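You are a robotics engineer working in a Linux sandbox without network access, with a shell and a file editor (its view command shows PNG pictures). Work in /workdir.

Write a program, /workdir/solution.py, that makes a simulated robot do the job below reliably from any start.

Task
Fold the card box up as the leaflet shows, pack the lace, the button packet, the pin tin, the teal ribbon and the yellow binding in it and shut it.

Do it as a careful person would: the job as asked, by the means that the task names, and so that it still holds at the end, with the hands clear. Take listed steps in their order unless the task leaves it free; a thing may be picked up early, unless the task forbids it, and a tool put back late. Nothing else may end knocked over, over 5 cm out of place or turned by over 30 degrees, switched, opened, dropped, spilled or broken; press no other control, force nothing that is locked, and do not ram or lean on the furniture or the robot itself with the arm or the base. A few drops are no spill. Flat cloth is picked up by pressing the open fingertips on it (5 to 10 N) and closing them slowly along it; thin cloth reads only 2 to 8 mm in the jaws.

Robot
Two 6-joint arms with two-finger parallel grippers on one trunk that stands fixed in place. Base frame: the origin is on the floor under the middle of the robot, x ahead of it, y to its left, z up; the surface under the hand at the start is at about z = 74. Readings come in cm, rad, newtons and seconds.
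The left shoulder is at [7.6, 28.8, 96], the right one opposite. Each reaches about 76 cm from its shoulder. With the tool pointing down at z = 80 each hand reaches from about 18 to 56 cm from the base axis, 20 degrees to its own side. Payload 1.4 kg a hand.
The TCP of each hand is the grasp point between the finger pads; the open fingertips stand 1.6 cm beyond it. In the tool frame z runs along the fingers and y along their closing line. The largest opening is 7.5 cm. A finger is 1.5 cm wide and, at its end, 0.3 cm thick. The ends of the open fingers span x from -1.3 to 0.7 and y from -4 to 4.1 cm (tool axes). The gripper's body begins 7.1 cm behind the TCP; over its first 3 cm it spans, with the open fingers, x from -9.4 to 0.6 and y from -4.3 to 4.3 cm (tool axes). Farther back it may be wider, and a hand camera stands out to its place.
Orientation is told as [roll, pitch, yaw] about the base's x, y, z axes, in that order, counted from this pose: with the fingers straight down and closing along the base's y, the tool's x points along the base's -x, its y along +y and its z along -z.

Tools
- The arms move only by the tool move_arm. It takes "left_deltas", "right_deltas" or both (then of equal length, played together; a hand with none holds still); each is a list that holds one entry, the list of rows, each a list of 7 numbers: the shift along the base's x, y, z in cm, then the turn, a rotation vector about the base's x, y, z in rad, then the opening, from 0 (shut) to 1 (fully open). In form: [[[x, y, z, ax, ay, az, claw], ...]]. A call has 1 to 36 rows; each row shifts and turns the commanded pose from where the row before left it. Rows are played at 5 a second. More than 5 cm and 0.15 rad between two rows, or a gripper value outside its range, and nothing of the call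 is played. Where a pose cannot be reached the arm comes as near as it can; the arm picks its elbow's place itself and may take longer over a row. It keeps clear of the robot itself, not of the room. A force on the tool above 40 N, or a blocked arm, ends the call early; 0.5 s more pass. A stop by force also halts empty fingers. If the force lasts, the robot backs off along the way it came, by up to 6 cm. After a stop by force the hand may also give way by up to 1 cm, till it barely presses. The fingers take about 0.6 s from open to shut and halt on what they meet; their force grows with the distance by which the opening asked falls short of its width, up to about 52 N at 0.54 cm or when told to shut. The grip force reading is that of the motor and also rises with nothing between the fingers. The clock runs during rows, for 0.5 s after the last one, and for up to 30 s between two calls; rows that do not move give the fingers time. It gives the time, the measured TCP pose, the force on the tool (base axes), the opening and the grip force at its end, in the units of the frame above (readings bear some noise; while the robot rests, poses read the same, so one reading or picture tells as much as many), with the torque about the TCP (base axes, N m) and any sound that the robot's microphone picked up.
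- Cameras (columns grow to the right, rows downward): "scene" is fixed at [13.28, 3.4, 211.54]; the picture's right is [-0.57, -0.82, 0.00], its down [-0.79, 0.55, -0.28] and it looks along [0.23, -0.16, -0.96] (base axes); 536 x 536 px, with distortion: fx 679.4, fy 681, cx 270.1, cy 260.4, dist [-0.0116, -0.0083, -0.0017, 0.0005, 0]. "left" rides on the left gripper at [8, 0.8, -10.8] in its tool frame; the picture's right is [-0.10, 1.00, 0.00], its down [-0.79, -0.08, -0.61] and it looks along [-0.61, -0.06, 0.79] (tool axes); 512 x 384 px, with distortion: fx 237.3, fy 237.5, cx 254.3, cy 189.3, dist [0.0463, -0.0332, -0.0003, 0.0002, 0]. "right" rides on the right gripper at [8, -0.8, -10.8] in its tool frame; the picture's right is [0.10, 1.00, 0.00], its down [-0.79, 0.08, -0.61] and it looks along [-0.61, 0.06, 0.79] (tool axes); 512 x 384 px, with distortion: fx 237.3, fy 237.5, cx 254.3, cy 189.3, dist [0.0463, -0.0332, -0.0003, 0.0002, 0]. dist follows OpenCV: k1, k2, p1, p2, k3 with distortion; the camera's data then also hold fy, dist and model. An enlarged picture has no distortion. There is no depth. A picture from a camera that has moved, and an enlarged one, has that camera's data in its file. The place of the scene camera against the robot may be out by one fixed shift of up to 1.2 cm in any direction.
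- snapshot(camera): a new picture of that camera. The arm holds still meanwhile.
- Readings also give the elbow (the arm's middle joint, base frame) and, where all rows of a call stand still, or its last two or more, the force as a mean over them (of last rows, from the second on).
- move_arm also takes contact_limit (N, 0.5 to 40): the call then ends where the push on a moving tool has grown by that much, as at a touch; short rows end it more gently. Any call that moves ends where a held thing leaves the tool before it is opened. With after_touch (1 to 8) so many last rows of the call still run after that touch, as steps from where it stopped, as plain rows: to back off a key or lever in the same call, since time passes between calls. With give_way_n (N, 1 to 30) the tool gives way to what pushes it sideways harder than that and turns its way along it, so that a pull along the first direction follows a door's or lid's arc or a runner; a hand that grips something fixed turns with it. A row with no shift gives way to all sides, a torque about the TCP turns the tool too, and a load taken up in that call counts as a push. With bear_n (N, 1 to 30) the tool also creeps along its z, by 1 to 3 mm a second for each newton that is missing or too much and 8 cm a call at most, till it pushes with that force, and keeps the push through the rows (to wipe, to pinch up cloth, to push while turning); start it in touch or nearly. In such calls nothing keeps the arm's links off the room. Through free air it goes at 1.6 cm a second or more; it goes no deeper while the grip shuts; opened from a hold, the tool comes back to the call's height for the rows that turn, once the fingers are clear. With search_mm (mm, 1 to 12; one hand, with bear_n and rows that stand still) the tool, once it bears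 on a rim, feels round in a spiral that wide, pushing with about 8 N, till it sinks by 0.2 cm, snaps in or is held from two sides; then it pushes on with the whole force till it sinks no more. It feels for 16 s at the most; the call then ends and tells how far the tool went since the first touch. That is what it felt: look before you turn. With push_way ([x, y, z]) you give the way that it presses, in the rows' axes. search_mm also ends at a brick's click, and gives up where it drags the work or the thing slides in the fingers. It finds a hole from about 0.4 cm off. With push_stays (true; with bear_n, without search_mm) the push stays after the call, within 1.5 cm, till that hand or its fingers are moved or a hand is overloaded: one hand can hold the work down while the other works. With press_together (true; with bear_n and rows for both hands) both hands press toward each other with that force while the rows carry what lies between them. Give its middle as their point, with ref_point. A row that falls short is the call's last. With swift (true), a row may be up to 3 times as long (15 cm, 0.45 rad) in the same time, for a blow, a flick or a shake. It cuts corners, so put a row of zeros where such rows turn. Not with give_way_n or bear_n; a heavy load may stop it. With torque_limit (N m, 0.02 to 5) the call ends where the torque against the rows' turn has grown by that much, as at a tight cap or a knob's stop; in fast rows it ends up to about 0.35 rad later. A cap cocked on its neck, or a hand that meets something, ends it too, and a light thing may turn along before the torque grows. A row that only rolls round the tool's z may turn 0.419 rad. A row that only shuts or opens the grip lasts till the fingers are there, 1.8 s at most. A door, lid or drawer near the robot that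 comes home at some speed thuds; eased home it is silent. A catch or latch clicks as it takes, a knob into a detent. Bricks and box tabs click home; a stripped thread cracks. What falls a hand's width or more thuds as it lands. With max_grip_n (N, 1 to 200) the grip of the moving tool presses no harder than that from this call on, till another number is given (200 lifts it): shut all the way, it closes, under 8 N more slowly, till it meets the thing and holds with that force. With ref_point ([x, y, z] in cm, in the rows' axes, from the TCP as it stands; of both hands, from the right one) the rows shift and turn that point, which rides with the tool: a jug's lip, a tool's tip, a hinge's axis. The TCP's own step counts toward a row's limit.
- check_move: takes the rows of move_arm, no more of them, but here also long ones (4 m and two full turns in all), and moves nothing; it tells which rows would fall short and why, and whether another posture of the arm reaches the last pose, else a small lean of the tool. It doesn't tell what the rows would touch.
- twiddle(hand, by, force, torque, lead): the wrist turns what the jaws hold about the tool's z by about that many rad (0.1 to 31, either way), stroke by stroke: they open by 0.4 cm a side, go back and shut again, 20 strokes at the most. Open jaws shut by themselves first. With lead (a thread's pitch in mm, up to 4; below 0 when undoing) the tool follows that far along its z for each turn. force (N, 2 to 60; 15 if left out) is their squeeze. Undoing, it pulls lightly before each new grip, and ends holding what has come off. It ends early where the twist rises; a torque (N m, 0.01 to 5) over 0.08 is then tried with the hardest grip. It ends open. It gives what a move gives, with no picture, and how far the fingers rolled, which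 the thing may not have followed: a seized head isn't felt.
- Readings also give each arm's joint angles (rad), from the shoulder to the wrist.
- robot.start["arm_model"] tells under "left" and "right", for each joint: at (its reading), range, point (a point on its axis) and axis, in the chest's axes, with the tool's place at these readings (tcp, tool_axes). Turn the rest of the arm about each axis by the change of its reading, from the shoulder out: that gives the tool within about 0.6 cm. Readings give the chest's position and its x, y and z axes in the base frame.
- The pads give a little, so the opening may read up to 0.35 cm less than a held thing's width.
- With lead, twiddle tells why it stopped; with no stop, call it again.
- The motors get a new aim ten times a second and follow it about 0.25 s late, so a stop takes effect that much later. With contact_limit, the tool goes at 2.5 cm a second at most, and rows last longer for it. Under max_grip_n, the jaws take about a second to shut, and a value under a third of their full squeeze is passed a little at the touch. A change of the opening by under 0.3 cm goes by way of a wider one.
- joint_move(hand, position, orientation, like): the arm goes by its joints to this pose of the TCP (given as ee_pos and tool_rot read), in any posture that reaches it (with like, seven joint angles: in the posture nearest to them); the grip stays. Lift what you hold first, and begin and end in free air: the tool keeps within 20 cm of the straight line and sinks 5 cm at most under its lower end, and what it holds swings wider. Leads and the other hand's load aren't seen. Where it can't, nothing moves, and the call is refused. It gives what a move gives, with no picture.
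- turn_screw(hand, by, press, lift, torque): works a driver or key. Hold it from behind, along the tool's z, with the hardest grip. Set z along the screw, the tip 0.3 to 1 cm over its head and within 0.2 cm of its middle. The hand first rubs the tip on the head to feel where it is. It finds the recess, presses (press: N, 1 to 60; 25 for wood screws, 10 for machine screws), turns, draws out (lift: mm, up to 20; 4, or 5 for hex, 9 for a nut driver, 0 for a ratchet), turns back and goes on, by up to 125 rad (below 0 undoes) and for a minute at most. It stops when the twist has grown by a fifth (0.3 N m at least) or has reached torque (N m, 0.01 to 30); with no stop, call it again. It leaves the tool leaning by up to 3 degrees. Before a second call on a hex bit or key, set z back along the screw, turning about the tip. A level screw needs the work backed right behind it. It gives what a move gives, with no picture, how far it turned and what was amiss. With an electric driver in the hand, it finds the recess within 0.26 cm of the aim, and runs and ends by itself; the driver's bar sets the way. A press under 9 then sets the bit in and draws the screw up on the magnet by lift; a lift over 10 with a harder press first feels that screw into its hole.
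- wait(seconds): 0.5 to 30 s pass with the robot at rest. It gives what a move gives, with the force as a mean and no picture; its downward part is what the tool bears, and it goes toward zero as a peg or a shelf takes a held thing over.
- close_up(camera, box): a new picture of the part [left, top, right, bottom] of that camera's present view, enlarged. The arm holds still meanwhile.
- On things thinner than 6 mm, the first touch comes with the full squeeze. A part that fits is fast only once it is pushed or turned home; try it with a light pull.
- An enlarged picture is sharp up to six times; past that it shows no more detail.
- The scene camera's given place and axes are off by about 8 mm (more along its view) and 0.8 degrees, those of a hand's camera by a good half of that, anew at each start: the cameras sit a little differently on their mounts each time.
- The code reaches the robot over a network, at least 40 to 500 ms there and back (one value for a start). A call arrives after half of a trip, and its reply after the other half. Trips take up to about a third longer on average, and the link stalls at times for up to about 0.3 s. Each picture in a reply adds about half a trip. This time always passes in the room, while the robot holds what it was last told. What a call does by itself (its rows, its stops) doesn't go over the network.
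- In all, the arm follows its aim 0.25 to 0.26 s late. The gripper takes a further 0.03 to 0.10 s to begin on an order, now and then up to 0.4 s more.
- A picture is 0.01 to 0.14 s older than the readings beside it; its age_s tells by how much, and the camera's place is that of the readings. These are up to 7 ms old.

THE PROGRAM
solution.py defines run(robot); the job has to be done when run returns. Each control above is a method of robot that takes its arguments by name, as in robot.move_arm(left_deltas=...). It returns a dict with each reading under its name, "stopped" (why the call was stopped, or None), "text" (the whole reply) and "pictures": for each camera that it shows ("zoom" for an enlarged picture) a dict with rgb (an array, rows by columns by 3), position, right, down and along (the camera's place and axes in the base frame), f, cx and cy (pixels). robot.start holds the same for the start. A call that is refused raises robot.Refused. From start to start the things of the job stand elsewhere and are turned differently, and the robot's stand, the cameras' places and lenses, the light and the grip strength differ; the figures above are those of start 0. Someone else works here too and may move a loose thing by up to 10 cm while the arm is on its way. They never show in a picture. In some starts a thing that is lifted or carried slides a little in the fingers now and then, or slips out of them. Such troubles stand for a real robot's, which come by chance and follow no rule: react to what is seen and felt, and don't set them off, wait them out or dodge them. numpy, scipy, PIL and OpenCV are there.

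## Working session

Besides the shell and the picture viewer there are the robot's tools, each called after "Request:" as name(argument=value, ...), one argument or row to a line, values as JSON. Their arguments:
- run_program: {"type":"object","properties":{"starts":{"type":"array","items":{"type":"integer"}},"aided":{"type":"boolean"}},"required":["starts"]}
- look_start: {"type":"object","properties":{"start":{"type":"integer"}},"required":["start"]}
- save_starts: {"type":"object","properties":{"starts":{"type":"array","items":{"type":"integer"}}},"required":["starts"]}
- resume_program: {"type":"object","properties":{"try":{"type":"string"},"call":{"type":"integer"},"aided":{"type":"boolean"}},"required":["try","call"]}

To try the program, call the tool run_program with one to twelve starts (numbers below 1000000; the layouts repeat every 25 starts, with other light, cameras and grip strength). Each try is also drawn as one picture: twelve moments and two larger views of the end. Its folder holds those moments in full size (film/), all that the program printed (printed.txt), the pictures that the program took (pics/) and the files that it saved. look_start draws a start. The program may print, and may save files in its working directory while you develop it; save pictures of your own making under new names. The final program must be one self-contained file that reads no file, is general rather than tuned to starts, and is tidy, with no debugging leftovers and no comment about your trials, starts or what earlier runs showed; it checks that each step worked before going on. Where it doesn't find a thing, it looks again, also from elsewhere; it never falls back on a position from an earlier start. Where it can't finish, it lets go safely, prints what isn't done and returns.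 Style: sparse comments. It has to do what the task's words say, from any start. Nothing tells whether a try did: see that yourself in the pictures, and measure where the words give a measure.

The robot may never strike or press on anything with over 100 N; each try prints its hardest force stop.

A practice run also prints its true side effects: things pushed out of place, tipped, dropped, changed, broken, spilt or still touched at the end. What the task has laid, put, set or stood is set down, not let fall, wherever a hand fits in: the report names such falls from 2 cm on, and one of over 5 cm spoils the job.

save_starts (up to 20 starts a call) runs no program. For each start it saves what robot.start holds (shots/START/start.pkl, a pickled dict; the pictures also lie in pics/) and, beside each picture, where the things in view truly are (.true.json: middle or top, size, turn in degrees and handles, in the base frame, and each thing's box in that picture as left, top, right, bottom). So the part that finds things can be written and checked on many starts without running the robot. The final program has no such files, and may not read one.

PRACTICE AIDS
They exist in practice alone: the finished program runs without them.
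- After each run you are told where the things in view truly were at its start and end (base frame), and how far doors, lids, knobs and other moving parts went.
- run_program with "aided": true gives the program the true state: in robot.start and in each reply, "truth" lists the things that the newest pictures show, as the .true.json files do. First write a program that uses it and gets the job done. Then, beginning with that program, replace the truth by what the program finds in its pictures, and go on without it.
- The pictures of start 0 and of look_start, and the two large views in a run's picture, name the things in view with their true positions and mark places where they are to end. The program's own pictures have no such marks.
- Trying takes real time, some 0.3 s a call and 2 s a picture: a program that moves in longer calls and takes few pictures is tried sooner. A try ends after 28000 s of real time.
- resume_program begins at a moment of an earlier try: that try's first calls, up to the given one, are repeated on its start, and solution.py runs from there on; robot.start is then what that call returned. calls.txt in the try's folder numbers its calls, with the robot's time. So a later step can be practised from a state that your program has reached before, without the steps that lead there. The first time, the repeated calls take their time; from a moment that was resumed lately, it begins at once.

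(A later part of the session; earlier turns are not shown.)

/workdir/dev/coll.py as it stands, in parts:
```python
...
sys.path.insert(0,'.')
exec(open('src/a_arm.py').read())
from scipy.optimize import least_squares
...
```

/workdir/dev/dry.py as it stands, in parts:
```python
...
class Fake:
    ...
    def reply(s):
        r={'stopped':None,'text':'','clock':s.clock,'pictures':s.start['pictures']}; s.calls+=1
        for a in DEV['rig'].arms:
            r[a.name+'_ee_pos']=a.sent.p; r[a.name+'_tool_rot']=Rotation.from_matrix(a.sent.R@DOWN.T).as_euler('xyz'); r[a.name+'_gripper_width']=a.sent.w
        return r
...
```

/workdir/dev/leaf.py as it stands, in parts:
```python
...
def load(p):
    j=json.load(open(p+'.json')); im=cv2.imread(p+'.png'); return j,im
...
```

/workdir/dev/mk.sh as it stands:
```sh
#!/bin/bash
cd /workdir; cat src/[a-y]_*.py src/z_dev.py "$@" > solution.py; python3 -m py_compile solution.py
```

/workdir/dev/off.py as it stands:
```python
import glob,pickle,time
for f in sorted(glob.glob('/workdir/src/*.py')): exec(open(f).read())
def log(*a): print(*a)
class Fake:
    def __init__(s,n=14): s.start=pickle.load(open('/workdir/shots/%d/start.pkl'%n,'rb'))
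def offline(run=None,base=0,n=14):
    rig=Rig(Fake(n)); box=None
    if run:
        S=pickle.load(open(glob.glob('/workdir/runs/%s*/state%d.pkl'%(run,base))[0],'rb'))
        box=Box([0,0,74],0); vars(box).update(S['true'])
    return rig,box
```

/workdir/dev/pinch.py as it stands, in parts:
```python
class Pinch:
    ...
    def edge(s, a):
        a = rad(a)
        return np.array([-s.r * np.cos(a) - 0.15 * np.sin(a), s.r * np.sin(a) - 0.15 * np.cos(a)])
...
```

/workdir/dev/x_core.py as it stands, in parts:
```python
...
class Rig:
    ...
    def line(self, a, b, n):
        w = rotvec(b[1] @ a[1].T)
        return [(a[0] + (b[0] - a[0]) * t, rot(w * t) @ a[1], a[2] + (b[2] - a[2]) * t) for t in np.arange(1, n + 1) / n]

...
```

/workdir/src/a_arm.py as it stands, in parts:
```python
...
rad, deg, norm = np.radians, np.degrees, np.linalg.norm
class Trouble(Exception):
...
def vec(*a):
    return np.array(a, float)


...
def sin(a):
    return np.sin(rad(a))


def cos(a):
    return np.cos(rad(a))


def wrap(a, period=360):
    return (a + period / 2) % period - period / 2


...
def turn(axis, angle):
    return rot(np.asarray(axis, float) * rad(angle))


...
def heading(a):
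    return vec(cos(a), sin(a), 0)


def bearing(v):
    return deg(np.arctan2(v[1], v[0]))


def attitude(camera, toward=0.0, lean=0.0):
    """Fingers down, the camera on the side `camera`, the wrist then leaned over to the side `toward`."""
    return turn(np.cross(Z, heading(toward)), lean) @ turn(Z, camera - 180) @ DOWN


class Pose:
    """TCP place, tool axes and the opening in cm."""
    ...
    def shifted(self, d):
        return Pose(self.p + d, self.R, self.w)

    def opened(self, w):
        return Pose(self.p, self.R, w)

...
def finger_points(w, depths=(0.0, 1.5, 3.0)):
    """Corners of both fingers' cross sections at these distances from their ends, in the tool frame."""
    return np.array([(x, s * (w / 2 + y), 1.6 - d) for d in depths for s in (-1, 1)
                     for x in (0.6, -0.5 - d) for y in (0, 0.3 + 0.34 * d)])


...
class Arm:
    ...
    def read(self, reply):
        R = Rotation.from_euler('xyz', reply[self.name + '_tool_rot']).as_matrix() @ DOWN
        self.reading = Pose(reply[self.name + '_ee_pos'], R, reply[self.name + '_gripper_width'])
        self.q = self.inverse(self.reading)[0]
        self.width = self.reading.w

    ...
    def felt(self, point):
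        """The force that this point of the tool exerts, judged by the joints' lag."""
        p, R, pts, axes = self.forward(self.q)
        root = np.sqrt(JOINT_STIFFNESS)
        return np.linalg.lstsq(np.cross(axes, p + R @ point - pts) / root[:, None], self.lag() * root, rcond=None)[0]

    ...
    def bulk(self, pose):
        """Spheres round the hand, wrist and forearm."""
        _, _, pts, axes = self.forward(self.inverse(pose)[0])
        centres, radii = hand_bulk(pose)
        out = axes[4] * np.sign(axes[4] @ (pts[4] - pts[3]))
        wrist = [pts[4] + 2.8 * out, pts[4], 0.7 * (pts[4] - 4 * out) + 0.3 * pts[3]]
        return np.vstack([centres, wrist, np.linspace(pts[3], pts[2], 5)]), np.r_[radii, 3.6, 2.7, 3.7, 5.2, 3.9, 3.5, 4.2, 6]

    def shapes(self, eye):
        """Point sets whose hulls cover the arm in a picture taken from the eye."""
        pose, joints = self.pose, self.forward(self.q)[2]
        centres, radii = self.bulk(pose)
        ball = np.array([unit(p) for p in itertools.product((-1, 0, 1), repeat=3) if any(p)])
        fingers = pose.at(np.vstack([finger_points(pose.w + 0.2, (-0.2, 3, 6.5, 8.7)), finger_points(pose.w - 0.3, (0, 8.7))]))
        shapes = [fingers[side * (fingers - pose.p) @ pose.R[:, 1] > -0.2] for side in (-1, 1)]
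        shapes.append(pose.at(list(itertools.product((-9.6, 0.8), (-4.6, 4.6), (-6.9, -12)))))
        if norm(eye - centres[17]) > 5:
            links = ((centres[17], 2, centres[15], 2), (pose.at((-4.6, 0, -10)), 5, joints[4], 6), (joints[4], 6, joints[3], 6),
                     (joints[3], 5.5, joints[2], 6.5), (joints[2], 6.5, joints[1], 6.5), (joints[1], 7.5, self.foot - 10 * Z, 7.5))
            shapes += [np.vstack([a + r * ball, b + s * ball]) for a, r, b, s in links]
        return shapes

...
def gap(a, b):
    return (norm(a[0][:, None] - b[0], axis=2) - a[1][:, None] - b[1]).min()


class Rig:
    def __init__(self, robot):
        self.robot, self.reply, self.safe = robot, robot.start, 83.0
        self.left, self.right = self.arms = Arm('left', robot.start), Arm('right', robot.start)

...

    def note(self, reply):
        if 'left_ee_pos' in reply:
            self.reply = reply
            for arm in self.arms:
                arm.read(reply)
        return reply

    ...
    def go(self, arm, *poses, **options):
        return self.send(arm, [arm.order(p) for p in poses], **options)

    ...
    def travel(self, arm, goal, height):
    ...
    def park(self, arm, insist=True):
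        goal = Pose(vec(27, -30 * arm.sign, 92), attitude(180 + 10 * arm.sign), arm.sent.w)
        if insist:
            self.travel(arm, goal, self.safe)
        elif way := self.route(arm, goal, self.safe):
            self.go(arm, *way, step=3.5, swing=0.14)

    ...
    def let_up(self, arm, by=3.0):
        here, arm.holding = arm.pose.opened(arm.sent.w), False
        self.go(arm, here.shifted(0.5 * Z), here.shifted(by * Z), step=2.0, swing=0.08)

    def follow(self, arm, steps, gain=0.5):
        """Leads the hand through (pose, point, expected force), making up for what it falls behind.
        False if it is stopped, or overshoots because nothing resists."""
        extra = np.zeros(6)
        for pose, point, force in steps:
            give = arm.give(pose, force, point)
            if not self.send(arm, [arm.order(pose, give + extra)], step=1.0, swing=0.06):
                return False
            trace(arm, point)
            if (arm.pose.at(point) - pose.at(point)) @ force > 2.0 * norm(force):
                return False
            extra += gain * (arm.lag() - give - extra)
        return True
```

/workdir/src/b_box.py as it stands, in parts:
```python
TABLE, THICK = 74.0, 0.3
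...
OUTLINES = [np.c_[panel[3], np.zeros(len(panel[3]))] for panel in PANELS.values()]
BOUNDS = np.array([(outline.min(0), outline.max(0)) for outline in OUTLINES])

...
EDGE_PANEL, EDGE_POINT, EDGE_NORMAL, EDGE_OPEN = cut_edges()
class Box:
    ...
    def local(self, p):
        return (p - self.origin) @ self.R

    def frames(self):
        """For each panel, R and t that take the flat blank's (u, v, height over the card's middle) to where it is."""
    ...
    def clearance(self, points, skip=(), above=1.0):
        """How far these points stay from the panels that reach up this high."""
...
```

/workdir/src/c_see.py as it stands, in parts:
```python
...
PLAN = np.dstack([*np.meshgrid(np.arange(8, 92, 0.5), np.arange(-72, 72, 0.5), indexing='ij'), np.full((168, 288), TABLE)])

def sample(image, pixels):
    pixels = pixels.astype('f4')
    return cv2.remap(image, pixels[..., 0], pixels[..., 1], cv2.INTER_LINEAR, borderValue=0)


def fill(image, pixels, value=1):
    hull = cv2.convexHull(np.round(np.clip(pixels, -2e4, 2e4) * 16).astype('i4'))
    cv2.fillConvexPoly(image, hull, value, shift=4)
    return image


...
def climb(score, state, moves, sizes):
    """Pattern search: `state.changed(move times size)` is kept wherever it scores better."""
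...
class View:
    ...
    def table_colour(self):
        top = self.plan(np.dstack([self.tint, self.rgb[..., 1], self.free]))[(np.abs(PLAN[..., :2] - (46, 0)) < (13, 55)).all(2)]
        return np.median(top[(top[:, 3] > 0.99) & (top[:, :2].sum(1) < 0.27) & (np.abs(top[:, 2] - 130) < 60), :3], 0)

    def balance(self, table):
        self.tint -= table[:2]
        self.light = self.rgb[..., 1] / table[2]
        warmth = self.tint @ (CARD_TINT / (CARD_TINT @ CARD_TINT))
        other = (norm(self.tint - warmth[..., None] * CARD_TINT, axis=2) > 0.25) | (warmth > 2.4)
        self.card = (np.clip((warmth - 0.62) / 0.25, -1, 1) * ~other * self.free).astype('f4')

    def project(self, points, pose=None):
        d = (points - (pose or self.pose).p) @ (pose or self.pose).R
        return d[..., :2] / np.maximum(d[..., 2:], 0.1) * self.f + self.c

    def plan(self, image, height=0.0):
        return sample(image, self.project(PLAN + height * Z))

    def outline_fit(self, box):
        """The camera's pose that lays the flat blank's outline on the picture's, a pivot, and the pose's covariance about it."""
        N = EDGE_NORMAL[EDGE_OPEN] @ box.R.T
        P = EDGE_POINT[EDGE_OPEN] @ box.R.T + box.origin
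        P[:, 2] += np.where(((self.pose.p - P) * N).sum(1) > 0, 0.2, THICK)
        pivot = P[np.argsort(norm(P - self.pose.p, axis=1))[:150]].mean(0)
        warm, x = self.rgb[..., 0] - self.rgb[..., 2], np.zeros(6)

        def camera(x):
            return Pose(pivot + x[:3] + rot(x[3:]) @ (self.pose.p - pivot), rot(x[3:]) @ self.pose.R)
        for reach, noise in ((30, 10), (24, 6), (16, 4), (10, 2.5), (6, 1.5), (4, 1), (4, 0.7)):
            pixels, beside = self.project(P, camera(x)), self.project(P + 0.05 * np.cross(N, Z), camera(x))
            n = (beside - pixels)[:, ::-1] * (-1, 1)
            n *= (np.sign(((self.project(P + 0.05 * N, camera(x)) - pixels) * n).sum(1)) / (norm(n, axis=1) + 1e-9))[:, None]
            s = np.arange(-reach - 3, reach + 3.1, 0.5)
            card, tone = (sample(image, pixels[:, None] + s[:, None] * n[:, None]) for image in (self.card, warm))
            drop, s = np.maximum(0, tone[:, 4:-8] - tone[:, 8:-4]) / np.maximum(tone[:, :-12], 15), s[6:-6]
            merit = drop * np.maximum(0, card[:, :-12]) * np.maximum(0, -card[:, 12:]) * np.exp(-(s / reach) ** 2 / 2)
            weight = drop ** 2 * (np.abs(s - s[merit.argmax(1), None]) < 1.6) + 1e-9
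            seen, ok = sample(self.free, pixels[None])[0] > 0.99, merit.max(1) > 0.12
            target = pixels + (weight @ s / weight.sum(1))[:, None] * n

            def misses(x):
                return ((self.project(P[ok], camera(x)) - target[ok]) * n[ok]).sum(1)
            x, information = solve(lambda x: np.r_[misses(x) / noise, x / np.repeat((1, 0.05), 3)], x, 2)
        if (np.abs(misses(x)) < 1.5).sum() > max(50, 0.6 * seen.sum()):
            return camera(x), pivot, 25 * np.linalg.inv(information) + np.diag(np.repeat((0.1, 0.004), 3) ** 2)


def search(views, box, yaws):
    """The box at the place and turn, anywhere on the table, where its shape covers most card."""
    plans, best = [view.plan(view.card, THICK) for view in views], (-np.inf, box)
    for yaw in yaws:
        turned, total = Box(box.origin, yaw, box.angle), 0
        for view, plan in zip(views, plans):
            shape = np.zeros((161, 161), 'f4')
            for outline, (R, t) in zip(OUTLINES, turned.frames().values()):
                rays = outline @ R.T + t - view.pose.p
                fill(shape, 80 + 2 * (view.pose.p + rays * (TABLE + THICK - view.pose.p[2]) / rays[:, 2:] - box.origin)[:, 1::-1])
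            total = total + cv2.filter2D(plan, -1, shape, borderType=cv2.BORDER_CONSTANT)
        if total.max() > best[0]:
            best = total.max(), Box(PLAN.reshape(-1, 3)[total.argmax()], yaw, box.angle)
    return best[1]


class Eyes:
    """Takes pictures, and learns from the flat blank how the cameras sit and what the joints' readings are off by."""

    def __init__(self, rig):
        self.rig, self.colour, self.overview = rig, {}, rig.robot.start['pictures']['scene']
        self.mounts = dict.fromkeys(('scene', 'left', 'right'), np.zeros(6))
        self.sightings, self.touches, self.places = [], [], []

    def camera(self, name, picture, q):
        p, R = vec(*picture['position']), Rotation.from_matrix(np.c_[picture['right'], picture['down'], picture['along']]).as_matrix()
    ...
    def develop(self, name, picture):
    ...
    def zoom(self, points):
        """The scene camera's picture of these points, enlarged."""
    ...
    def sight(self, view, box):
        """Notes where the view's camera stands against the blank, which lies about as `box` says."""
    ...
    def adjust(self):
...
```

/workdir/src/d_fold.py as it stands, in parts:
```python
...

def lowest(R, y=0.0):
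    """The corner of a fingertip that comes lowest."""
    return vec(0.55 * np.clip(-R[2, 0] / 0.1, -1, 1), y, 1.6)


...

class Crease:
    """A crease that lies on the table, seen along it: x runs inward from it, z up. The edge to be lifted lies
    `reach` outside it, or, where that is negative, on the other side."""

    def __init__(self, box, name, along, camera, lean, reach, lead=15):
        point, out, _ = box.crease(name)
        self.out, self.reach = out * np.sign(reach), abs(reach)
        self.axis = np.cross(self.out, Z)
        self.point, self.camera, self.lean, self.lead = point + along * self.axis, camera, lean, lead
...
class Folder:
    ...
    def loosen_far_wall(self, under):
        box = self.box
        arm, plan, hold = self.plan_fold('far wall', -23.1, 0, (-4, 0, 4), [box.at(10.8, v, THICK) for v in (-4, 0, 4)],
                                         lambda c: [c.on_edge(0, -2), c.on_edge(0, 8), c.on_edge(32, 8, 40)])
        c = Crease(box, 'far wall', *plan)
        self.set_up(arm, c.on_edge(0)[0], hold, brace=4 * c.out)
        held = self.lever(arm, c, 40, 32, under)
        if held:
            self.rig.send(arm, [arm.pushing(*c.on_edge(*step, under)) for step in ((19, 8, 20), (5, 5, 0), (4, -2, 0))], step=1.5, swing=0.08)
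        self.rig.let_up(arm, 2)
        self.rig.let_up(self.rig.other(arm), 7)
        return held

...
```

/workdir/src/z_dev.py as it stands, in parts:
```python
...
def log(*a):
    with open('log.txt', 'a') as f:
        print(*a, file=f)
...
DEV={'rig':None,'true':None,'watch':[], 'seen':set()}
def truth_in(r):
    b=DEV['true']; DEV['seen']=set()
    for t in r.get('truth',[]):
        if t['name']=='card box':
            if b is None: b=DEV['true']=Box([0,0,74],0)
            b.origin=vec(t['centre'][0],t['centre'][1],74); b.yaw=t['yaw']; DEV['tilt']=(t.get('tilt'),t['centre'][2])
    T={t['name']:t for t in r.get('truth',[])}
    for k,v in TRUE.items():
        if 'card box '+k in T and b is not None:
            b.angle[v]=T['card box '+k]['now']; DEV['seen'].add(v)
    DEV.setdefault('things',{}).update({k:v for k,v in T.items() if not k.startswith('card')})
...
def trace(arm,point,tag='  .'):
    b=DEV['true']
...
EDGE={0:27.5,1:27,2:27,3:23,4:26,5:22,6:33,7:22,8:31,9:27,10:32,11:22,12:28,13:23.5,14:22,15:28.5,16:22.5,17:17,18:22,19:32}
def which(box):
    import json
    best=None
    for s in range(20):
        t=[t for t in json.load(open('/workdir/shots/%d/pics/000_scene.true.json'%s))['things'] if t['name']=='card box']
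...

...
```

```bash
cd /workdir; mkdir -p dev/old; cp src/*.py dev/old/; python3 - <<'E'
s=open('src/a_arm.py').read()
s=s.replace("finger_points(pose.w + 0.2, (-0.2, 3, 6.5, 8.7)), finger_points(pose.w - 0.3, (0, 8.7))","finger_points(pose.w + 0.2, (-0.2, 3, 6.8)), finger_points(pose.w - 0.3, (0, 8.7))")
s=s.replace("self.robot, self.reply, self.safe = robot, robot.start, 83.0","self.robot, self.reply, self.safe, self.clicks = robot, robot.start, 83.0, 0")
s=s.replace("""    def note(self, reply):
""","""    def note(self, reply):
        self.clicks += sum(line.count('click') for line in reply['text'].splitlines() if line.startswith('heard'))
""")
s=s.replace("""            trace(arm, point)
""","""            trace(arm, point)
""")
open('src/a_arm.py','w').write(s)

s=open('src/c_see.py').read()
s=s.replace('''        self.card = (np.clip((warmth - 0.62) / 0.25, -1, 1) * ~other * self.free).astype('f4')
''','''        self.card = (np.clip((warmth - 0.62) / 0.25, -1, 1) * ~other * self.free).astype('f4')
        self.table = ((norm(self.tint, axis=2) < 0.07) & (np.abs(self.light - 1) < 0.42)).astype('f4')

    def colour(self, name):
        """Where the pixels have this item's colour."""
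        (a, b), light = np.moveaxis(self.tint, 2, 0), self.light
        return self.free * {'lace': (light < 0.5) & (np.hypot(a, b) < 0.25), 'button packet': (a < -0.17) & (b < -0.2), 'pin tin': a > 0.65,
                            'teal ribbon': (a < -0.4) & (b > -0.15), 'yellow binding': (b > 0.95) & (a < 0.45)}[name]

    def scale(self, point):
        return self.f[0] / max(5.0, (point - self.pose.p) @ self.pose.R[:, 2])

    def cover(self, image, shapes):
        """The sum of the image over these convex shapes, and their area, in square cm."""
        mask, area = np.zeros(image.shape, 'u1'), self.scale(shapes[0].mean(0)) ** 2
        for shape in shapes:
            fill(mask, self.project(shape))
        count = cv2.countNonZero(mask)
        return cv2.mean(image, mask)[0] * count / area, count / area

    def prepare(self, box):
        """Marks the thin dark lines that the card's cut edges make."""
        scale = self.scale(box.origin)
        dark = cv2.morphologyEx(np.log(self.light), cv2.MORPH_BLACKHAT, cv2.getStructuringElement(cv2.MORPH_ELLIPSE, (int(0.4 * scale) * 2 + 3,) * 2))
        self.dark = (np.minimum(cv2.GaussianBlur(dark, (0, 0), 0.12 * scale) / 0.35, 1) - 0.45).astype('f4') * self.free

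    def match(self, R, t):
        """How well panels that stand so explain the picture: by their outline, and by the cut edges in sight."""
        slabs = [SLABS[k] @ R[k].T + t[k] for k in range(len(R))]
        P, N = (np.einsum('nij,nj->ni', R[EDGE_PANEL], a) for a in (EDGE_POINT, EDGE_NORMAL))
        P += t[EDGE_PANEL]
        eye, ends = (self.pose.p - t)[:, None] @ R, (P - t[:, None]) @ R
        hit = eye + (ends - eye) * (eye[..., 2:] / (eye[..., 2:] - ends[..., 2:]))
        hidden = ((eye[..., 2] * ends[..., 2] < 0) & (np.abs(ends[..., 2]) > 0.1) &
                  (hit[..., :2] > BOUNDS[:, :1, :2]).all(2) & (hit[..., :2] < BOUNDS[:, 1:, :2]).all(2)).any(0)
        facing = np.clip(2 * ((self.pose.p - P) * N).sum(1) / norm(self.pose.p - P, axis=1) - 0.3, 0, 1)
        return self.cover(self.card, slabs)[0] + 0.5 * (facing * ~hidden) @ sample(self.dark, self.project(P)[None])[0]
''')
s=s.replace('''        if total.max() > best[0]:
            best = total.max(), Box(PLAN.reshape(-1, 3)[total.argmax()], yaw, box.angle)
    return best[1]
''','''        total = np.where(within((22, -38), (66, 30)), total, -np.inf)
        if total.max() > best[0]:
            best = total.max(), Box(PLAN.reshape(-1, 3)[total.argmax()], yaw, box.angle)
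    return best[1]


def fit_box(views, guess, loose=()):
    """The box's place and angles that explain the views best; the loose panels may stand at any angle."""
    def score(box):
        R, t = map(np.array, zip(*box.frames().values()))
        doubt = sum(min(4, ((box.angle[name] - a) / (40 if name in loose else 10)) ** 2) for name, a in guess.angle.items())
        sunk = max(0, TABLE - (BOUNDS @ R[:, 2, :, None] + t[:, 2, None, None]).min())
        return sum(view.match(R, t) for view in views) - 0.3 * doubt - 30 * sunk
    for view in views:
        view.prepare(guess)
    placing = [{'x': 0.1}, {'y': 0.1}, {'yaw': 0.3}, {'yaw': 0.3, 'x': 0.05}]
    bending = [{name: 1.5} for name, a in guess.angle.items() if a > 3 or name in loose]
    bending += [move for move in ({'back': 1.5, 'lid': -1.9}, {'front': 1.5, 'top': -3}) if {next(iter(move)): 1.5} in bending]
    box = guess
    for sizes in ((6, 2), (3, 1, 0.5)):
        for name in loose:
            box = max([box] + [box.changed({name: a - box.angle[name]}) for a in range(-20, 130, 6)], key=score)
        box = climb(score, box, placing + bending, sizes)
    return box


def misfit(views, box):
    """The share of the box's outline, in the worst view, that has no card inside it or has card outside it."""
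    worst = 0
    for view in views:
        mask = np.zeros(view.card.shape, 'u1')
        for slab, (R, t) in zip(SLABS, box.frames().values()):
            fill(mask, view.project(slab @ R.T + t))
        depth = (cv2.distanceTransform(mask, cv2.DIST_L2, 3) - cv2.distanceTransform(1 - mask, cv2.DIST_L2, 3)) / view.scale(box.origin)
        band = (np.abs(np.abs(depth) - 1.0) < 0.4) & (view.free > 0)
        worst = max(worst, (np.sign(depth) * view.card < -0.5)[band].sum() / max(band.sum(), 40 * view.scale(box.origin) ** 2))
    return worst


def find_table_edge(views):
    """The x of the table's near edge."""
    table, known = 0, 1e-3
    for view in views:
        weight = view.plan(view.free * (view.card < 0.5)) * within((0, -48), (99, 48))
        table, known = table + (view.plan(view.table) * weight).sum(1), known + weight.sum(1)
    step = np.convolve(table / known, np.repeat((1, -1), 4), 'same')
    return PLAN[np.argmax(step * (PLAN[:, 0, 0] > 12) * (PLAN[:, 0, 0] < 42)), 0, 0]


class Item:
    SIZES = {'lace': (7.4, 5.0), 'button packet': (5.5, 4.0), 'pin tin': (4.8, 4.8), 'teal ribbon': (5.0, 5.0), 'yellow binding': (5.0, 5.0)}
    HEIGHT = 1.8

    def __init__(self, name, p, yaw=0.0):
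        self.name, self.p, self.yaw, self.size = name, vec(*p[:2], TABLE), yaw, self.SIZES[name]
        self.round = self.size[0] == self.size[1]

    def changed(self, steps):
        return Item(self.name, self.p + (steps.get('x', 0), steps.get('y', 0), 0), self.yaw + steps.get('yaw', 0))

    def points(self):
        rim = heading(np.arange(0, 360, 22.5)[:, None]) if self.round else vec((1, 1, 0), (1, -1, 0), (-1, -1, 0), (-1, 1, 0))
        rim = self.p + (rim * (*self.size, 0) / 2) @ turn(Z, self.yaw).T
        return np.vstack([rim, rim + self.HEIGHT * Z])

    def distance(self, points):
        """How far these points stay from the item."""
        p = np.abs((points - self.p - self.HEIGHT / 2 * Z) @ turn(Z, self.yaw))
        flat = norm(p[:, :2], axis=1) - self.size[0] / 2 if self.round else norm(np.maximum(0, p[:, :2] - vec(*self.size) / 2), axis=1)
        return np.hypot(np.maximum(0, flat), np.maximum(0, p[:, 2] - self.HEIGHT / 2)).min()


def find_item(views, name, where):
    """The item, if the views show it within the part `where` of the plan."""
    colours = [view.colour(name) for view in views]
    share = sum(cv2.blur(view.plan(colour, 1.6), (7, 7)) for view, colour in zip(views, colours))
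    share = where * share / np.maximum(0.9, sum(cv2.blur(view.plan(view.free, 1.6), (7, 7)) for view in views))
    if share.max() < 0.35:
        return None
    item = Item(name, PLAN.reshape(-1, 3)[share.argmax()])
    maps = [(2 * np.maximum(colour, view.free * (view.light > 1.35) * (norm(view.tint, axis=2) < 0.3)) - view.free).astype('f4')
            for view, colour in zip(views, colours)]

    def score(item):
        return sum(view.cover(image, [item.points()])[0] for view, image in zip(views, maps))
    item = climb(score, item, [{'x': 0.1}, {'y': 0.1}], (5,))
    item = max((item.changed({'yaw': yaw}) for yaw in range(0, 1 if item.round else 180, 12)), key=score)
    return climb(score, item, [{'x': 0.1}, {'y': 0.1}] + [{'yaw': 2}] * (not item.round), (3, 1, 0.5))
''')
s=s.replace('''def sample(image''','''def within(low, high):
    return ((PLAN[..., :2] > low) & (PLAN[..., :2] < high)).all(2)


def sample(image''')
s=s.replace("[(np.abs(PLAN[..., :2] - (46, 0)) < (13, 55)).all(2)]","[within((33, -55), (59, 55))]")
s=s.replace("self.tint -= table[:2]","self.tint -= table[:2].astype('f4')")
open('src/c_see.py','w').write(s)
s=open('src/b_box.py').read()
s=s.replace("BOUNDS = ","SLABS = [np.vstack([outline - Z * THICK / 2, outline + Z * THICK / 2]) for outline in OUTLINES]\nBOUNDS = ")
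open('src/b_box.py','w').write(s)
s=open('src/a_arm.py').read()
s=s.replace("    return vec(cos(a), sin(a), 0)\n","    return cos(a) * X + sin(a) * Y\n")
open('src/a_arm.py','w').write(s)
E
cat > src/c_work.py <<'E'


def lowest(R, y=0.0):
    """The corner of a fingertip that comes lowest."""
    return vec(0.55 * np.clip(-R[2, 0] / 0.1, -1, 1), y, 1.6)


def hand_points(pose):
    return pose.at(finger_points(pose.w, np.arange(0, 8, 0.7)))


class Workplace:
    """What is known of the box, the items and the table, and the ways to look at them."""

    def __init__(self, robot):
        self.rig = Rig(robot)
        self.eyes = Eyes(self.rig)
        self.box, self.items, self.edge, self.views = Box((44, -6), 0), {}, 33.0, []

    def vantage(self, arm, variant=0):
        """A pose whose camera overlooks the box, and that hides little of it from the scene camera."""
        box, other, options = self.box, self.rig.other(arm), []
        corners, eye = box.corners()[::2], vec(*self.eyes.overview['position'])
        rays = (eye - corners) / norm(eye - corners, axis=1)[:, None]
        target = box.at(0, 10, 4) if arm is self.rig.left and box.angle['lid'] < 60 else box.at(0, 0, 2)
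        for side, steep, distance in itertools.product(range(45, 166, 15), (42, 52, 62), (34, 40, 47)):
            side *= -arm.sign
            R = attitude(side, side, 67 - steep)
            pose = Pose.placing(vec(8, 0, -10.8), target + distance * (cos(steep) * heading(side) + sin(steep) * Z), R)
            slack = arm.slack(pose)
            if slack > 2 and box.clearance(hand_points(pose)) > 5:
                centres, radii = bulk = arm.bulk(pose)
                blocked = (norm(np.cross(centres[:, None] - corners, rays), axis=2) < radii[:, None] + 1).any(0).mean()
                room = gap(bulk, other.bulk(other.pose)) if other.holding else 9
                options.append((min(slack, 5) / 5 + min(room, 4) - 8 * blocked - distance / 14 - abs(steep - 55) / 20, pose))
        return sorted(options, key=lambda o: -o[0])[min(5 * variant, len(options) - 1)][1] if options else None

    def pictures(self, variant=0):
        """Takes the hands out of the way, and gives the views of all three cameras."""
        rig = self.rig
        rig.safe = max(TABLE + 8, self.box.corners()[:, 2].max() + 2.5)
        for arm in sorted(rig.arms, key=lambda arm: arm.sign * arm.pose.p[1]):
            pose = self.vantage(arm, variant)
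            rig.travel(arm, pose, rig.safe) if pose else rig.park(arm)
        around = np.vstack([self.box.corners(), Box(self.box.origin, self.box.yaw).corners()[:20 if self.box.angle['lid'] > 60 else None]])
        self.views = [self.eyes.zoom(around), self.eyes.view('left'), self.eyes.view('right')]
        return self.views

    def look(self, expected=None, loose=()):
        """Finds the box anew; `expected` are the angles that the last step should have left."""
        self.box.angle.update(expected or {})
        loose = [*(expected or {}), *loose]
        for variant in range(3):
            views = self.pictures(variant)
            box = fit_box(views, self.box, loose)
            if misfit(views, box) > 0.1:
                views[0] = self.eyes.view('scene')
                guess = search(views, self.box, self.box.yaw + np.arange(-45, 46, 5))
                box = min(box, fit_box(views, guess, [n for n, a in guess.angle.items() if a > 20 or n in loose]), key=lambda b: misfit(views, b))
            box = looked(self, views, box, loose)
            if misfit(views, box) <= 0.1:
                break
        self.box = box
        self.rig.safe = max(TABLE + 8, box.corners()[:, 2].max() + 2.5)

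    def find_blank(self):
        """Finds the flat blank and calibrates the cameras on it."""
        eyes = self.eyes
        for variant in range(3):
            first = [eyes.view(name) for name in eyes.mounts] if not eyes.places or variant else None
            if first:
                self.box = search(first, Box(self.box.origin, 0), range(-180, 180, 4))
            views = self.pictures(variant)
            eyes.places.append(search(views[:1], self.box, self.box.yaw + np.arange(-8, 9, 2)))
            sighted = [eyes.sight(view, eyes.places[-1]) for view in views]
            self.box = eyes.places[-1]
            log('sighted', sighted)
            if sum(sighted) >= 2:
                for view in views:
                    view.pose = eyes.camera(*view.source)
                return
        raise Trouble('the flat blank is not found')

    def calibrate(self, stances):
        """Looks at the blank from close by in several postures of each arm, and touches it in some."""
        rig, eyes = self.rig, self.eyes
        for arm in rig.arms:
            back = arm.pose.opened(0)
            for u, v, camera, toward, lean, touch in stances:
                spots = [self.box.at(u + du, v + dv, THICK) for du, dv in ((0, 0), (-4, 0), (4, 0), (-6, -7 * arm.sign))]
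                for spot in spots:
                    home = bearing(arm.foot - spot)
                    R = attitude(home + arm.sign * camera, home + arm.sign * toward, lean)
                    pose = Pose.placing(lowest(R), spot, R)
                    if arm.slack(pose) > 1.5 and arm.slack(pose.shifted(5 * Z)) > 1.5 and self.edge + 3 < spot[0] < 50:
                        rig.travel(arm, pose.shifted(5 * Z), TABLE + 5)
                        ok = eyes.sight(eyes.view(arm.name), eyes.places[-1])
                        if ok and touch:
                            rig.go(arm, pose.shifted(2 * Z))
                            at = rig.touch(arm, pose, lowest(R), 2.3)
                            log('   touch %.2f' % (at.at(lowest(R))[2] - 74.3), arm.felt(lowest(R)))
                            eyes.touches.append((arm, arm.q, lowest(R)))
                            rig.let_up(arm, 4)
                        log('  cal', arm.name, ok, deg(arm.error), eyes.mounts[arm.name][:3])
                        break
            rig.travel(arm, back, rig.safe)
        eyes.adjust()
        self.box = eyes.places[-1]
        for view in self.views:
            view.pose = eyes.camera(*view.source)

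    def find_items(self, names):
        """Finds these items anew, if need be by looking from other places; gives those not found."""
        rig, where = self.rig, within((self.edge, -63), (82, 63))
        views = [self.eyes.view('scene'), *self.views[1:]]
        for arm, x, y in ((None, 0, 0), (rig.left, 42, 46), (rig.right, 42, -46), (rig.left, 44, 18), (rig.right, 44, -18)):
            if arm:
                home = bearing(arm.foot - (x, y, 0))
                rig.travel(arm, Pose(vec(x, y, max(100, rig.safe + 3)), attitude(home, home, 32), 0), rig.safe)
                views = [self.eyes.view('scene'), self.eyes.view(arm.name)]
            found = {name: item for name in names if (item := find_item(views, name, where))}
            self.items.update(found)
            names = [name for name in names if name not in found]
            if not names:
                break
        for name in names:
            self.items.pop(name, None)
        return names
E
cat >> src/z_dev.py <<'E'
E
python3 - <<'E'
s=open('/workdir/src/d_fold.py').read()
a=s.index("def lowest("); b=s.index("class Crease")
s=s[:a]+s[b:]
open('/workdir/src/d_fold.py','w').write(s)
E
cat > dev/k1.py <<'E'
FIRST=((0,0,0,0,10,True),(0,6,80,0,15,False),(0,-4,-80,0,15,True))
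def looked(w,views,box,loose): return box
def run(robot):
  try:
    w=Workplace(robot); rig=DEV['rig']=w.rig; truth_in(robot.start)
    w.find_blank(); w.edge=find_table_edge(w.views); T=DEV['true']
    log('blank',w.box.origin-T.origin,'%.1f'%(w.box.yaw-T.yaw),'edge',w.edge,EDGE.get(which(T)),'t',rig.reply['clock'])
    w.calibrate(FIRST)
    log('blank',w.box.origin-T.origin,'%.1f'%(w.box.yaw-T.yaw),'edge',find_table_edge(w.views),'t',rig.reply['clock'],w.eyes.mounts['scene'])
    log('missing',w.find_items(list(Item.SIZES)))
    for n,i in w.items.items():
        t=DEV['things'].get(n)
        if t: log('  ',n,T.local(vec(*t['centre']))[:2]-w.box.local(i.p)[:2],'' if i.round else '%.0f'%wrap(i.yaw-t['yaw'],180))
  except Trouble as e: log(e)
E
dev/mk.sh dev/k1.py; cat > /tmp/t2.py <<'E'
import sys,json; sys.path.insert(0,'dev')
from off import *
for s in range(20):
    w=Workplace(Fake(s)); rig=w.rig; st=rig.robot.start; eyes=w.eyes; T={}
    for c in ('scene','left','right'):
        for t in json.load(open('shots/%d/pics/000_%s.true.json'%(s,c)))['things']: T[t['name']]=t
    vs=[eyes.develop(n,st['pictures'][n]) for n in eyes.mounts]; box=search(vs,Box((45,0),0),range(-180,180,4)); eyes.places.append(box)
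    ok=[eyes.sight(v,eyes.places[-1]) for v in vs]
    for v in vs: v.pose=eyes.camera(*v.source)
    b=w.box=eyes.places[-1]; tb=Box(T['card box']['centre'],T['card box']['yaw']); e=find_table_edge(vs); o=''
    t0=time.time()
    for n in Item.SIZES:
        i=find_item(vs,n,within((e,-63),(82,63)))
        o+=' %s -'%n[0] if i is None else ' %s%s%s'%(n[0],np.round(tb.local(vec(*T[n]['centre']))[:2]-b.local(i.p)[:2],1),'' if i.round else '%.0f'%wrap(i.yaw-T[n]['yaw'],180))
    t1=time.time(); f=fit_box(vs,b.changed({'x':.5,'yaw':1}),['far wall']); t2=time.time(); van=[w.vantage(a) for a in rig.arms]
    print(s,sum(ok),'edge',e,EDGE[s],o,'%.1f %.1f %.1f'%(t1-t0,t2-t1,time.time()-t2),f.origin[:2]-b.origin[:2],'%.1f %.0f mis %.2f'%(f.yaw-b.yaw,f.angle['far wall'],misfit(vs,f)),[p.p.round().tolist() for p in van])
E
python3 /tmp/t2.py
```

```text
0 3 edge 28.5 27.5  l[-0.4  1.3]-78 b[0.1 0.2]1 p[-0.4  0.2] t[-0.3  0.7] y[-0.6 -0.6] 0.4 0.4 0.1 [ 0.15 -0.  ] 0.2 -2 mis 0.00 [[43.0, 14.0, 98.0], [49.0, -25.0, 92.0]]
1 3 edge 28.0 27  l[-39.7  37.9]-57 b[0.1 0.2]-1 p[0. 0.] t[-0.3 -0.2] y[0.2 0. ] 0.2 0.4 0.0 [0.15 0.  ] 0.1 -2 mis 0.00 [[42.0, 9.0, 96.0], [47.0, -16.0, 94.0]]
2 3 edge 27.5 27  l[0.1 0.1]17 b[-0.1  0.2]-1 p[-0.2  0.1] t[-0.3  0. ] y[-0.3  0. ] 0.2 0.4 0.1 [0.07 0.05] 0.2 -2 mis 0.00 [[43.0, 8.0, 96.0], [37.0, -14.0, 94.0]]
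3 3 edge 22.5 23  l[-0.5  0. ]-2 b[-0.3  0.1]0 p[0.4 0.1] t[ 0.1 -0.3] y[ 0.2 -0.8] 0.2 0.4 0.1 [0.13 0.  ] 0.3 -2 mis 0.00 [[37.0, 2.0, 96.0], [44.0, -21.0, 94.0]]
4 3 edge 28.5 26  l[0.5 0.3]0 b[-0.2  0.3]2 p[ 0.3 -0.3] t[-0.1  0. ] y - 0.2 0.4 0.1 [0.15 0.  ] 0.4 -3 mis 0.01 [[45.0, 14.0, 94.0], [39.0, -24.0, 96.0]]
5 3 edge 23.5 22  l[ 0.4 -0.2]14 b[ 0.1 -0. ]5 p[ 0.2 -0.1] t[-0.2  0.1] y[-0.1 -0.1] 0.2 0.4 0.1 [0.15 0.  ] 0.2 -2 mis 0.00 [[42.0, 19.0, 94.0], [40.0, -16.0, 99.0]]
6 3 edge 32.5 33  l[-34.2  -2.7]26 b[-0.1  0.1]-4 p[-0.2 -0.2] t[-0.5  0. ] y[-0.3  0.3] 0.2 0.3 0.0 [ 0.17 -0.05] 0.2 -2 mis 0.01 [[25.0, 4.0, 103.0], [46.0, -22.0, 94.0]]
7 3 edge 24.0 22  l[-40.7 -13.4]-12 b[-0.   0.3]-2 p[ 0.1 -0.1] t[0.1 0.2] y[0.4 1.1] 0.2 0.3 0.1 [0.1  0.05] 0.1 -2 mis 0.00 [[40.0, 26.0, 98.0], [39.0, -14.0, 99.0]]
8 3 edge 32.0 31  l[-0.8  0.3]-46 b[0.  0.5]-3 p[ 0.  -0.1] t[-0.2  0.3] y[-0.5  0.3] 0.2 0.3 0.0 [0.2 0. ] -0.2 -2 mis 0.00 [[40.0, 27.0, 94.0], [46.0, -9.0, 96.0]]
9 3 edge 27.0 27  l[-0.2  0.4]-13 b[0.3 0.6]8 p[-0.5 -0.2] t[-0.4 -0.1] y[-0.   0.3] 0.2 0.3 0.1 [ 0.2  -0.05] 0.1 -2 mis 0.00 [[42.0, 6.0, 96.0], [34.0, -31.0, 101.0]]
10 3 edge 31.5 32  l[ 0.4 -0.1]-13 b[0.  0.3]1 p[0.2 0.2] t[-0.5  0.6] y[0.7 0.6] 0.2 0.3 0.1 [0.2 0.1] 0.7 -2 mis 0.01 [[45.0, 11.0, 94.0], [46.0, -25.0, 92.0]]
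11 3 edge 23.0 22  l[-0.6  0.1]3 b[-0.2 -0.1]0 p[ 0.3 -0.4] t[-0.7  0.3] y[0.4 0.2] 0.2 0.3 0.1 [0.15 0.1 ] 0.1 -2 mis 0.00 [[42.0, 16.0, 96.0], [46.0, -17.0, 92.0]]
12 3 edge 28.0 28  l[-38.6 -21.4]-39 b[-0.1 -0.2]1 p[-0.   0.3] t[-0.6  0.3] y[-0.1 -0.1] 0.2 0.4 0.0 [0.15 0.05] 0.1 -2 mis 0.00 [[41.0, 2.0, 94.0], [42.0, -25.0, 99.0]]
13 3 edge 27.0 23.5  l[-0.5 -0. ]-22 b[-0.4 -0.3]2 p[-0.  -0.2] t[-0.3 -0.4] y[-0.1 -0.3] 0.2 0.4 0.1 [0.05 0.05] 0.2 -2 mis 0.00 [[46.0, 13.0, 96.0], [44.0, -15.0, 94.0]]
14 3 edge 23.5 22  l[-0.1  0.1]-4 b[-0.2  0.2]3 p[-0.2  0.1] t[-0.1  0.1] y[0.4 0.1] 0.2 0.4 0.1 [0.2  0.05] 0.2 -2 mis 0.00 [[42.0, 15.0, 96.0], [28.0, -9.0, 92.0]]
15 3 edge 26.5 28.5  l[ 1.  -0.5]29 b[-0.3  0.1]-4 p[-0.3 -0.1] t[-0.2 -0.1] y[-0.6  0.1] 0.2 0.4 0.1 [ 0.1  -0.05] 0.1 -2 mis 0.00 [[42.0, 4.0, 94.0], [36.0, -35.0, 96.0]]
16 3 edge 22.0 22.5  l[-0.5 -0.1]6 b - p[-0.1 -0.3] t[-0.7 -0.2] y[-0.2 -0.2] 0.2 0.4 0.1 [0.2  0.25] 0.2 -2 mis 0.03 [[46.0, 19.0, 94.0], [46.0, -17.0, 92.0]]
17 3 edge 17.5 17  l[0.7 0.4]3 b[0.6 0.1]2 p[-0.5 -0.1] t[-0.3  0.6] y - 0.2 0.4 0.1 [0.05 0.1 ] -0.2 -2 mis 0.11 [[18.0, 12.0, 101.0], [36.0, -17.0, 94.0]]
18 3 edge 23.0 22  l[0.2 0.4]1 b[0.  0.1]6 p[0.  0.1] t[-0.5 -0.2] y[-1.   0.3] 0.2 0.4 0.1 [0.2 0. ] 0.1 -2 mis 0.00 [[46.0, 16.0, 94.0], [42.0, -24.0, 96.0]]
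19 3 edge 30.5 32  l[-17.7 -22.8]58 b[1.2 0.6]-89 p[0.4 0.1] t[-0.2 -0.7] y[-0.2 -1.5] 0.2 0.3 0.0 [0.15 0.  ] 0.1 -2 mis 0.02 [[45.0, -1.0, 94.0], [44.0, -27.0, 94.0]]
```

```bash
cd /workdir; python3 - <<'E'
s=open('src/c_see.py').read()
a=s.index("    colours = [view.colour(name)"); b=s.index("    item = Item(name, PLAN")
s=s[:a]+'''    def share(images, size):
        return (sum(cv2.blur(view.plan(image, 1.6), (size, size)) for view, image in zip(views, images)) /
                np.maximum(0.9, sum(cv2.blur(view.plan(view.free, 1.6), (size, size)) for view in views)))
    colours = [view.colour(name) for view in views]
    merit = share(colours, 7) - 1.5 * np.maximum(0, share(colours, 29) - 0.2)
    if name == 'lace':
        merit *= share([view.white for view in views], 19) > 0.015
    merit *= where * (share([view.free * np.maximum(view.table, view.card) for view in views], 29) > 0.3)
    if merit.max() < 0.33:
        return None
'''+s[b:]
s=s.replace("[share.argmax()]","[merit.argmax()]")
s=s.replace("""np.maximum(colour, view.free * (view.light > 1.35) * (norm(view.tint, axis=2) < 0.3)) - view.free).astype('f4')
            for""","""np.maximum(colour, view.white) - view.free).astype('f4') for""")
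s=s.replace("(light < 0.5) & (np.hypot(a, b) < 0.25)","(light < 0.66) & (np.hypot(a, b) < 0.25) & (a + b > 0.02)")
s=s.replace("""        self.table = (""","""        self.white = self.free * (self.light > 1.3) * (norm(self.tint, axis=2) < 0.27)
        self.table = (""")
open('src/c_see.py','w').write(s)
E
python3 /tmp/t2.py | cut -c1-110; dev/mk.sh dev/k1.py
```

```text
0 3 edge 28.5 27.5  l[0.3 0. ]7 b[0.1 0.2]1 p[-0.4  0.2] t[-0.3  0.6] y[-0.5 -0.6] 0.3 0.4 0.1 [ 0.15 -0.  ] 0
1 3 edge 28.0 27  l[0.4 0.5]0 b[0.1 0.2]-1 p[0. 0.] t[-0.4  0.1] y[0.2 0. ] 0.3 0.3 0.1 [0.15 0.  ] 0.1 -2 mis
2 3 edge 27.5 27  l[-0.1  0. ]11 b[-0.1  0.2]-1 p[-0.2  0.1] t[-0.3  0. ] y[-0.4  0.1] 0.3 0.4 0.1 [0.07 0.05]
3 3 edge 22.5 23  l[-1.5  0.2]89 b[-0.3  0.1]0 p[0.4 0.1] t[ 0.1 -0.3] y[ 0.2 -0.8] 0.3 0.4 0.1 [0.13 0.  ] 0.
4 3 edge 28.5 26  l[0.1 0.6]-1 b[-0.2  0.3]2 p[ 0.3 -0.3] t[-0.1  0.1] y - 0.3 0.4 0.1 [0.15 0.  ] 0.4 -3 mis 
5 3 edge 23.5 22  l[ 0.5 -0.2]12 b[ 0.1 -0. ]5 p[ 0.2 -0.1] t[-0.2  0.1] y[-0.1 -0.1] 0.3 0.3 0.1 [0.15 0.  ] 
6 3 edge 32.5 33  l[-0.1  0.5]-4 b[-0.1  0.1]-4 p[-0.2 -0.2] t[-0.4  0.2] y[-0.3  0.3] 0.3 0.3 0.1 [ 0.17 -0.0
7 3 edge 24.0 22  l[-0.7  0.5]4 b[-0.   0.3]-2 p[ 0.1 -0.1] t[ 0.2 -0.2] y[0.4 1.1] 0.3 0.3 0.1 [0.1  0.05] 0.
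8 3 edge 32.0 31  l[-1.3  0.5]-52 b[0.  0.5]-3 p[ 0.  -0.1] t[-0.1  0.5] y[-0.5  0.3] 0.3 0.3 0.0 [0.2 0. ] -0
9 3 edge 27.0 27  l[0.1 0.1]-7 b[0.3 0.6]8 p[-0.5 -0.2] t[-0.4 -0.1] y[-0.   0.3] 0.3 0.3 0.1 [ 0.2  -0.05] 0.
10 3 edge 31.5 32  l[0. 0.]7 b[0.  0.3]1 p[0.2 0.2] t[-0.5  0.6] y[0.7 0.6] 0.3 0.3 0.1 [0.2 0.1] 0.7 -2 mis 0
11 3 edge 23.0 22  l[-0.2 -0. ]5 b[-0.2 -0.1]0 p[ 0.3 -0.4] t[-0.7  0.3] y[0.4 0.2] 0.3 0.3 0.1 [0.15 0.1 ] 0.
12 3 edge 28.0 28  l[-0.4  0.1]6 b[-0.1 -0.2]1 p[-0.   0.3] t[-0.6  0.3] y[-0.  -0.2] 0.3 0.4 0.0 [0.15 0.05] 
13 3 edge 27.0 23.5  l[-0.7 -0.3]2 b[-0.4 -0.3]2 p[-0.  -0.2] t[-0.3 -0.4] y[-0.1 -0.3] 0.3 0.3 0.1 [0.05 0.05
14 3 edge 23.5 22  l[-0.1  0.1]-4 b[-0.2  0.2]3 p[-0.2  0.1] t[-0.1  0.1] y[0.4 0.1] 0.5 0.5 0.1 [0.2  0.05] 0
15 3 edge 26.5 28.5  l[ 0.1 -0.1]4 b[-0.3  0.1]-4 p[-0.3 -0.1] t[-0.1 -0.1] y[-0.6  0.1] 0.3 0.3 0.1 [ 0.1  -0
16 3 edge 22.0 22.5  l[-0.4 -0.1]4 b - p[-0.1 -0.3] t[-0.1 -0.2] y[-0.2 -0.2] 0.3 0.3 0.1 [0.2  0.25] 0.2 -2 m
17 3 edge 17.5 17  l[0.6 0.3]3 b[0.6 0.1]2 p[-0.5 -0.1] t[-0.1 -0.1] y - 0.3 0.4 0.1 [0.05 0.1 ] -0.2 -2 mis 0
18 3 edge 23.0 22  l[0.2 0.3]3 b[0.  0.1]6 p[0.  0.1] t[-0.2 -0.2] y[-1.   0.3] 0.3 0.3 0.1 [0.2 0. ] 0.1 -2 m
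19 3 edge 30.5 32  l[-43.5  26.7]-26 b[1.2 0.6]-89 p[0.4 0.1] t[-0.2 -0.7] y[-0.2 -1.5] 0.3 0.3 0.0 [0.15 0.  
```

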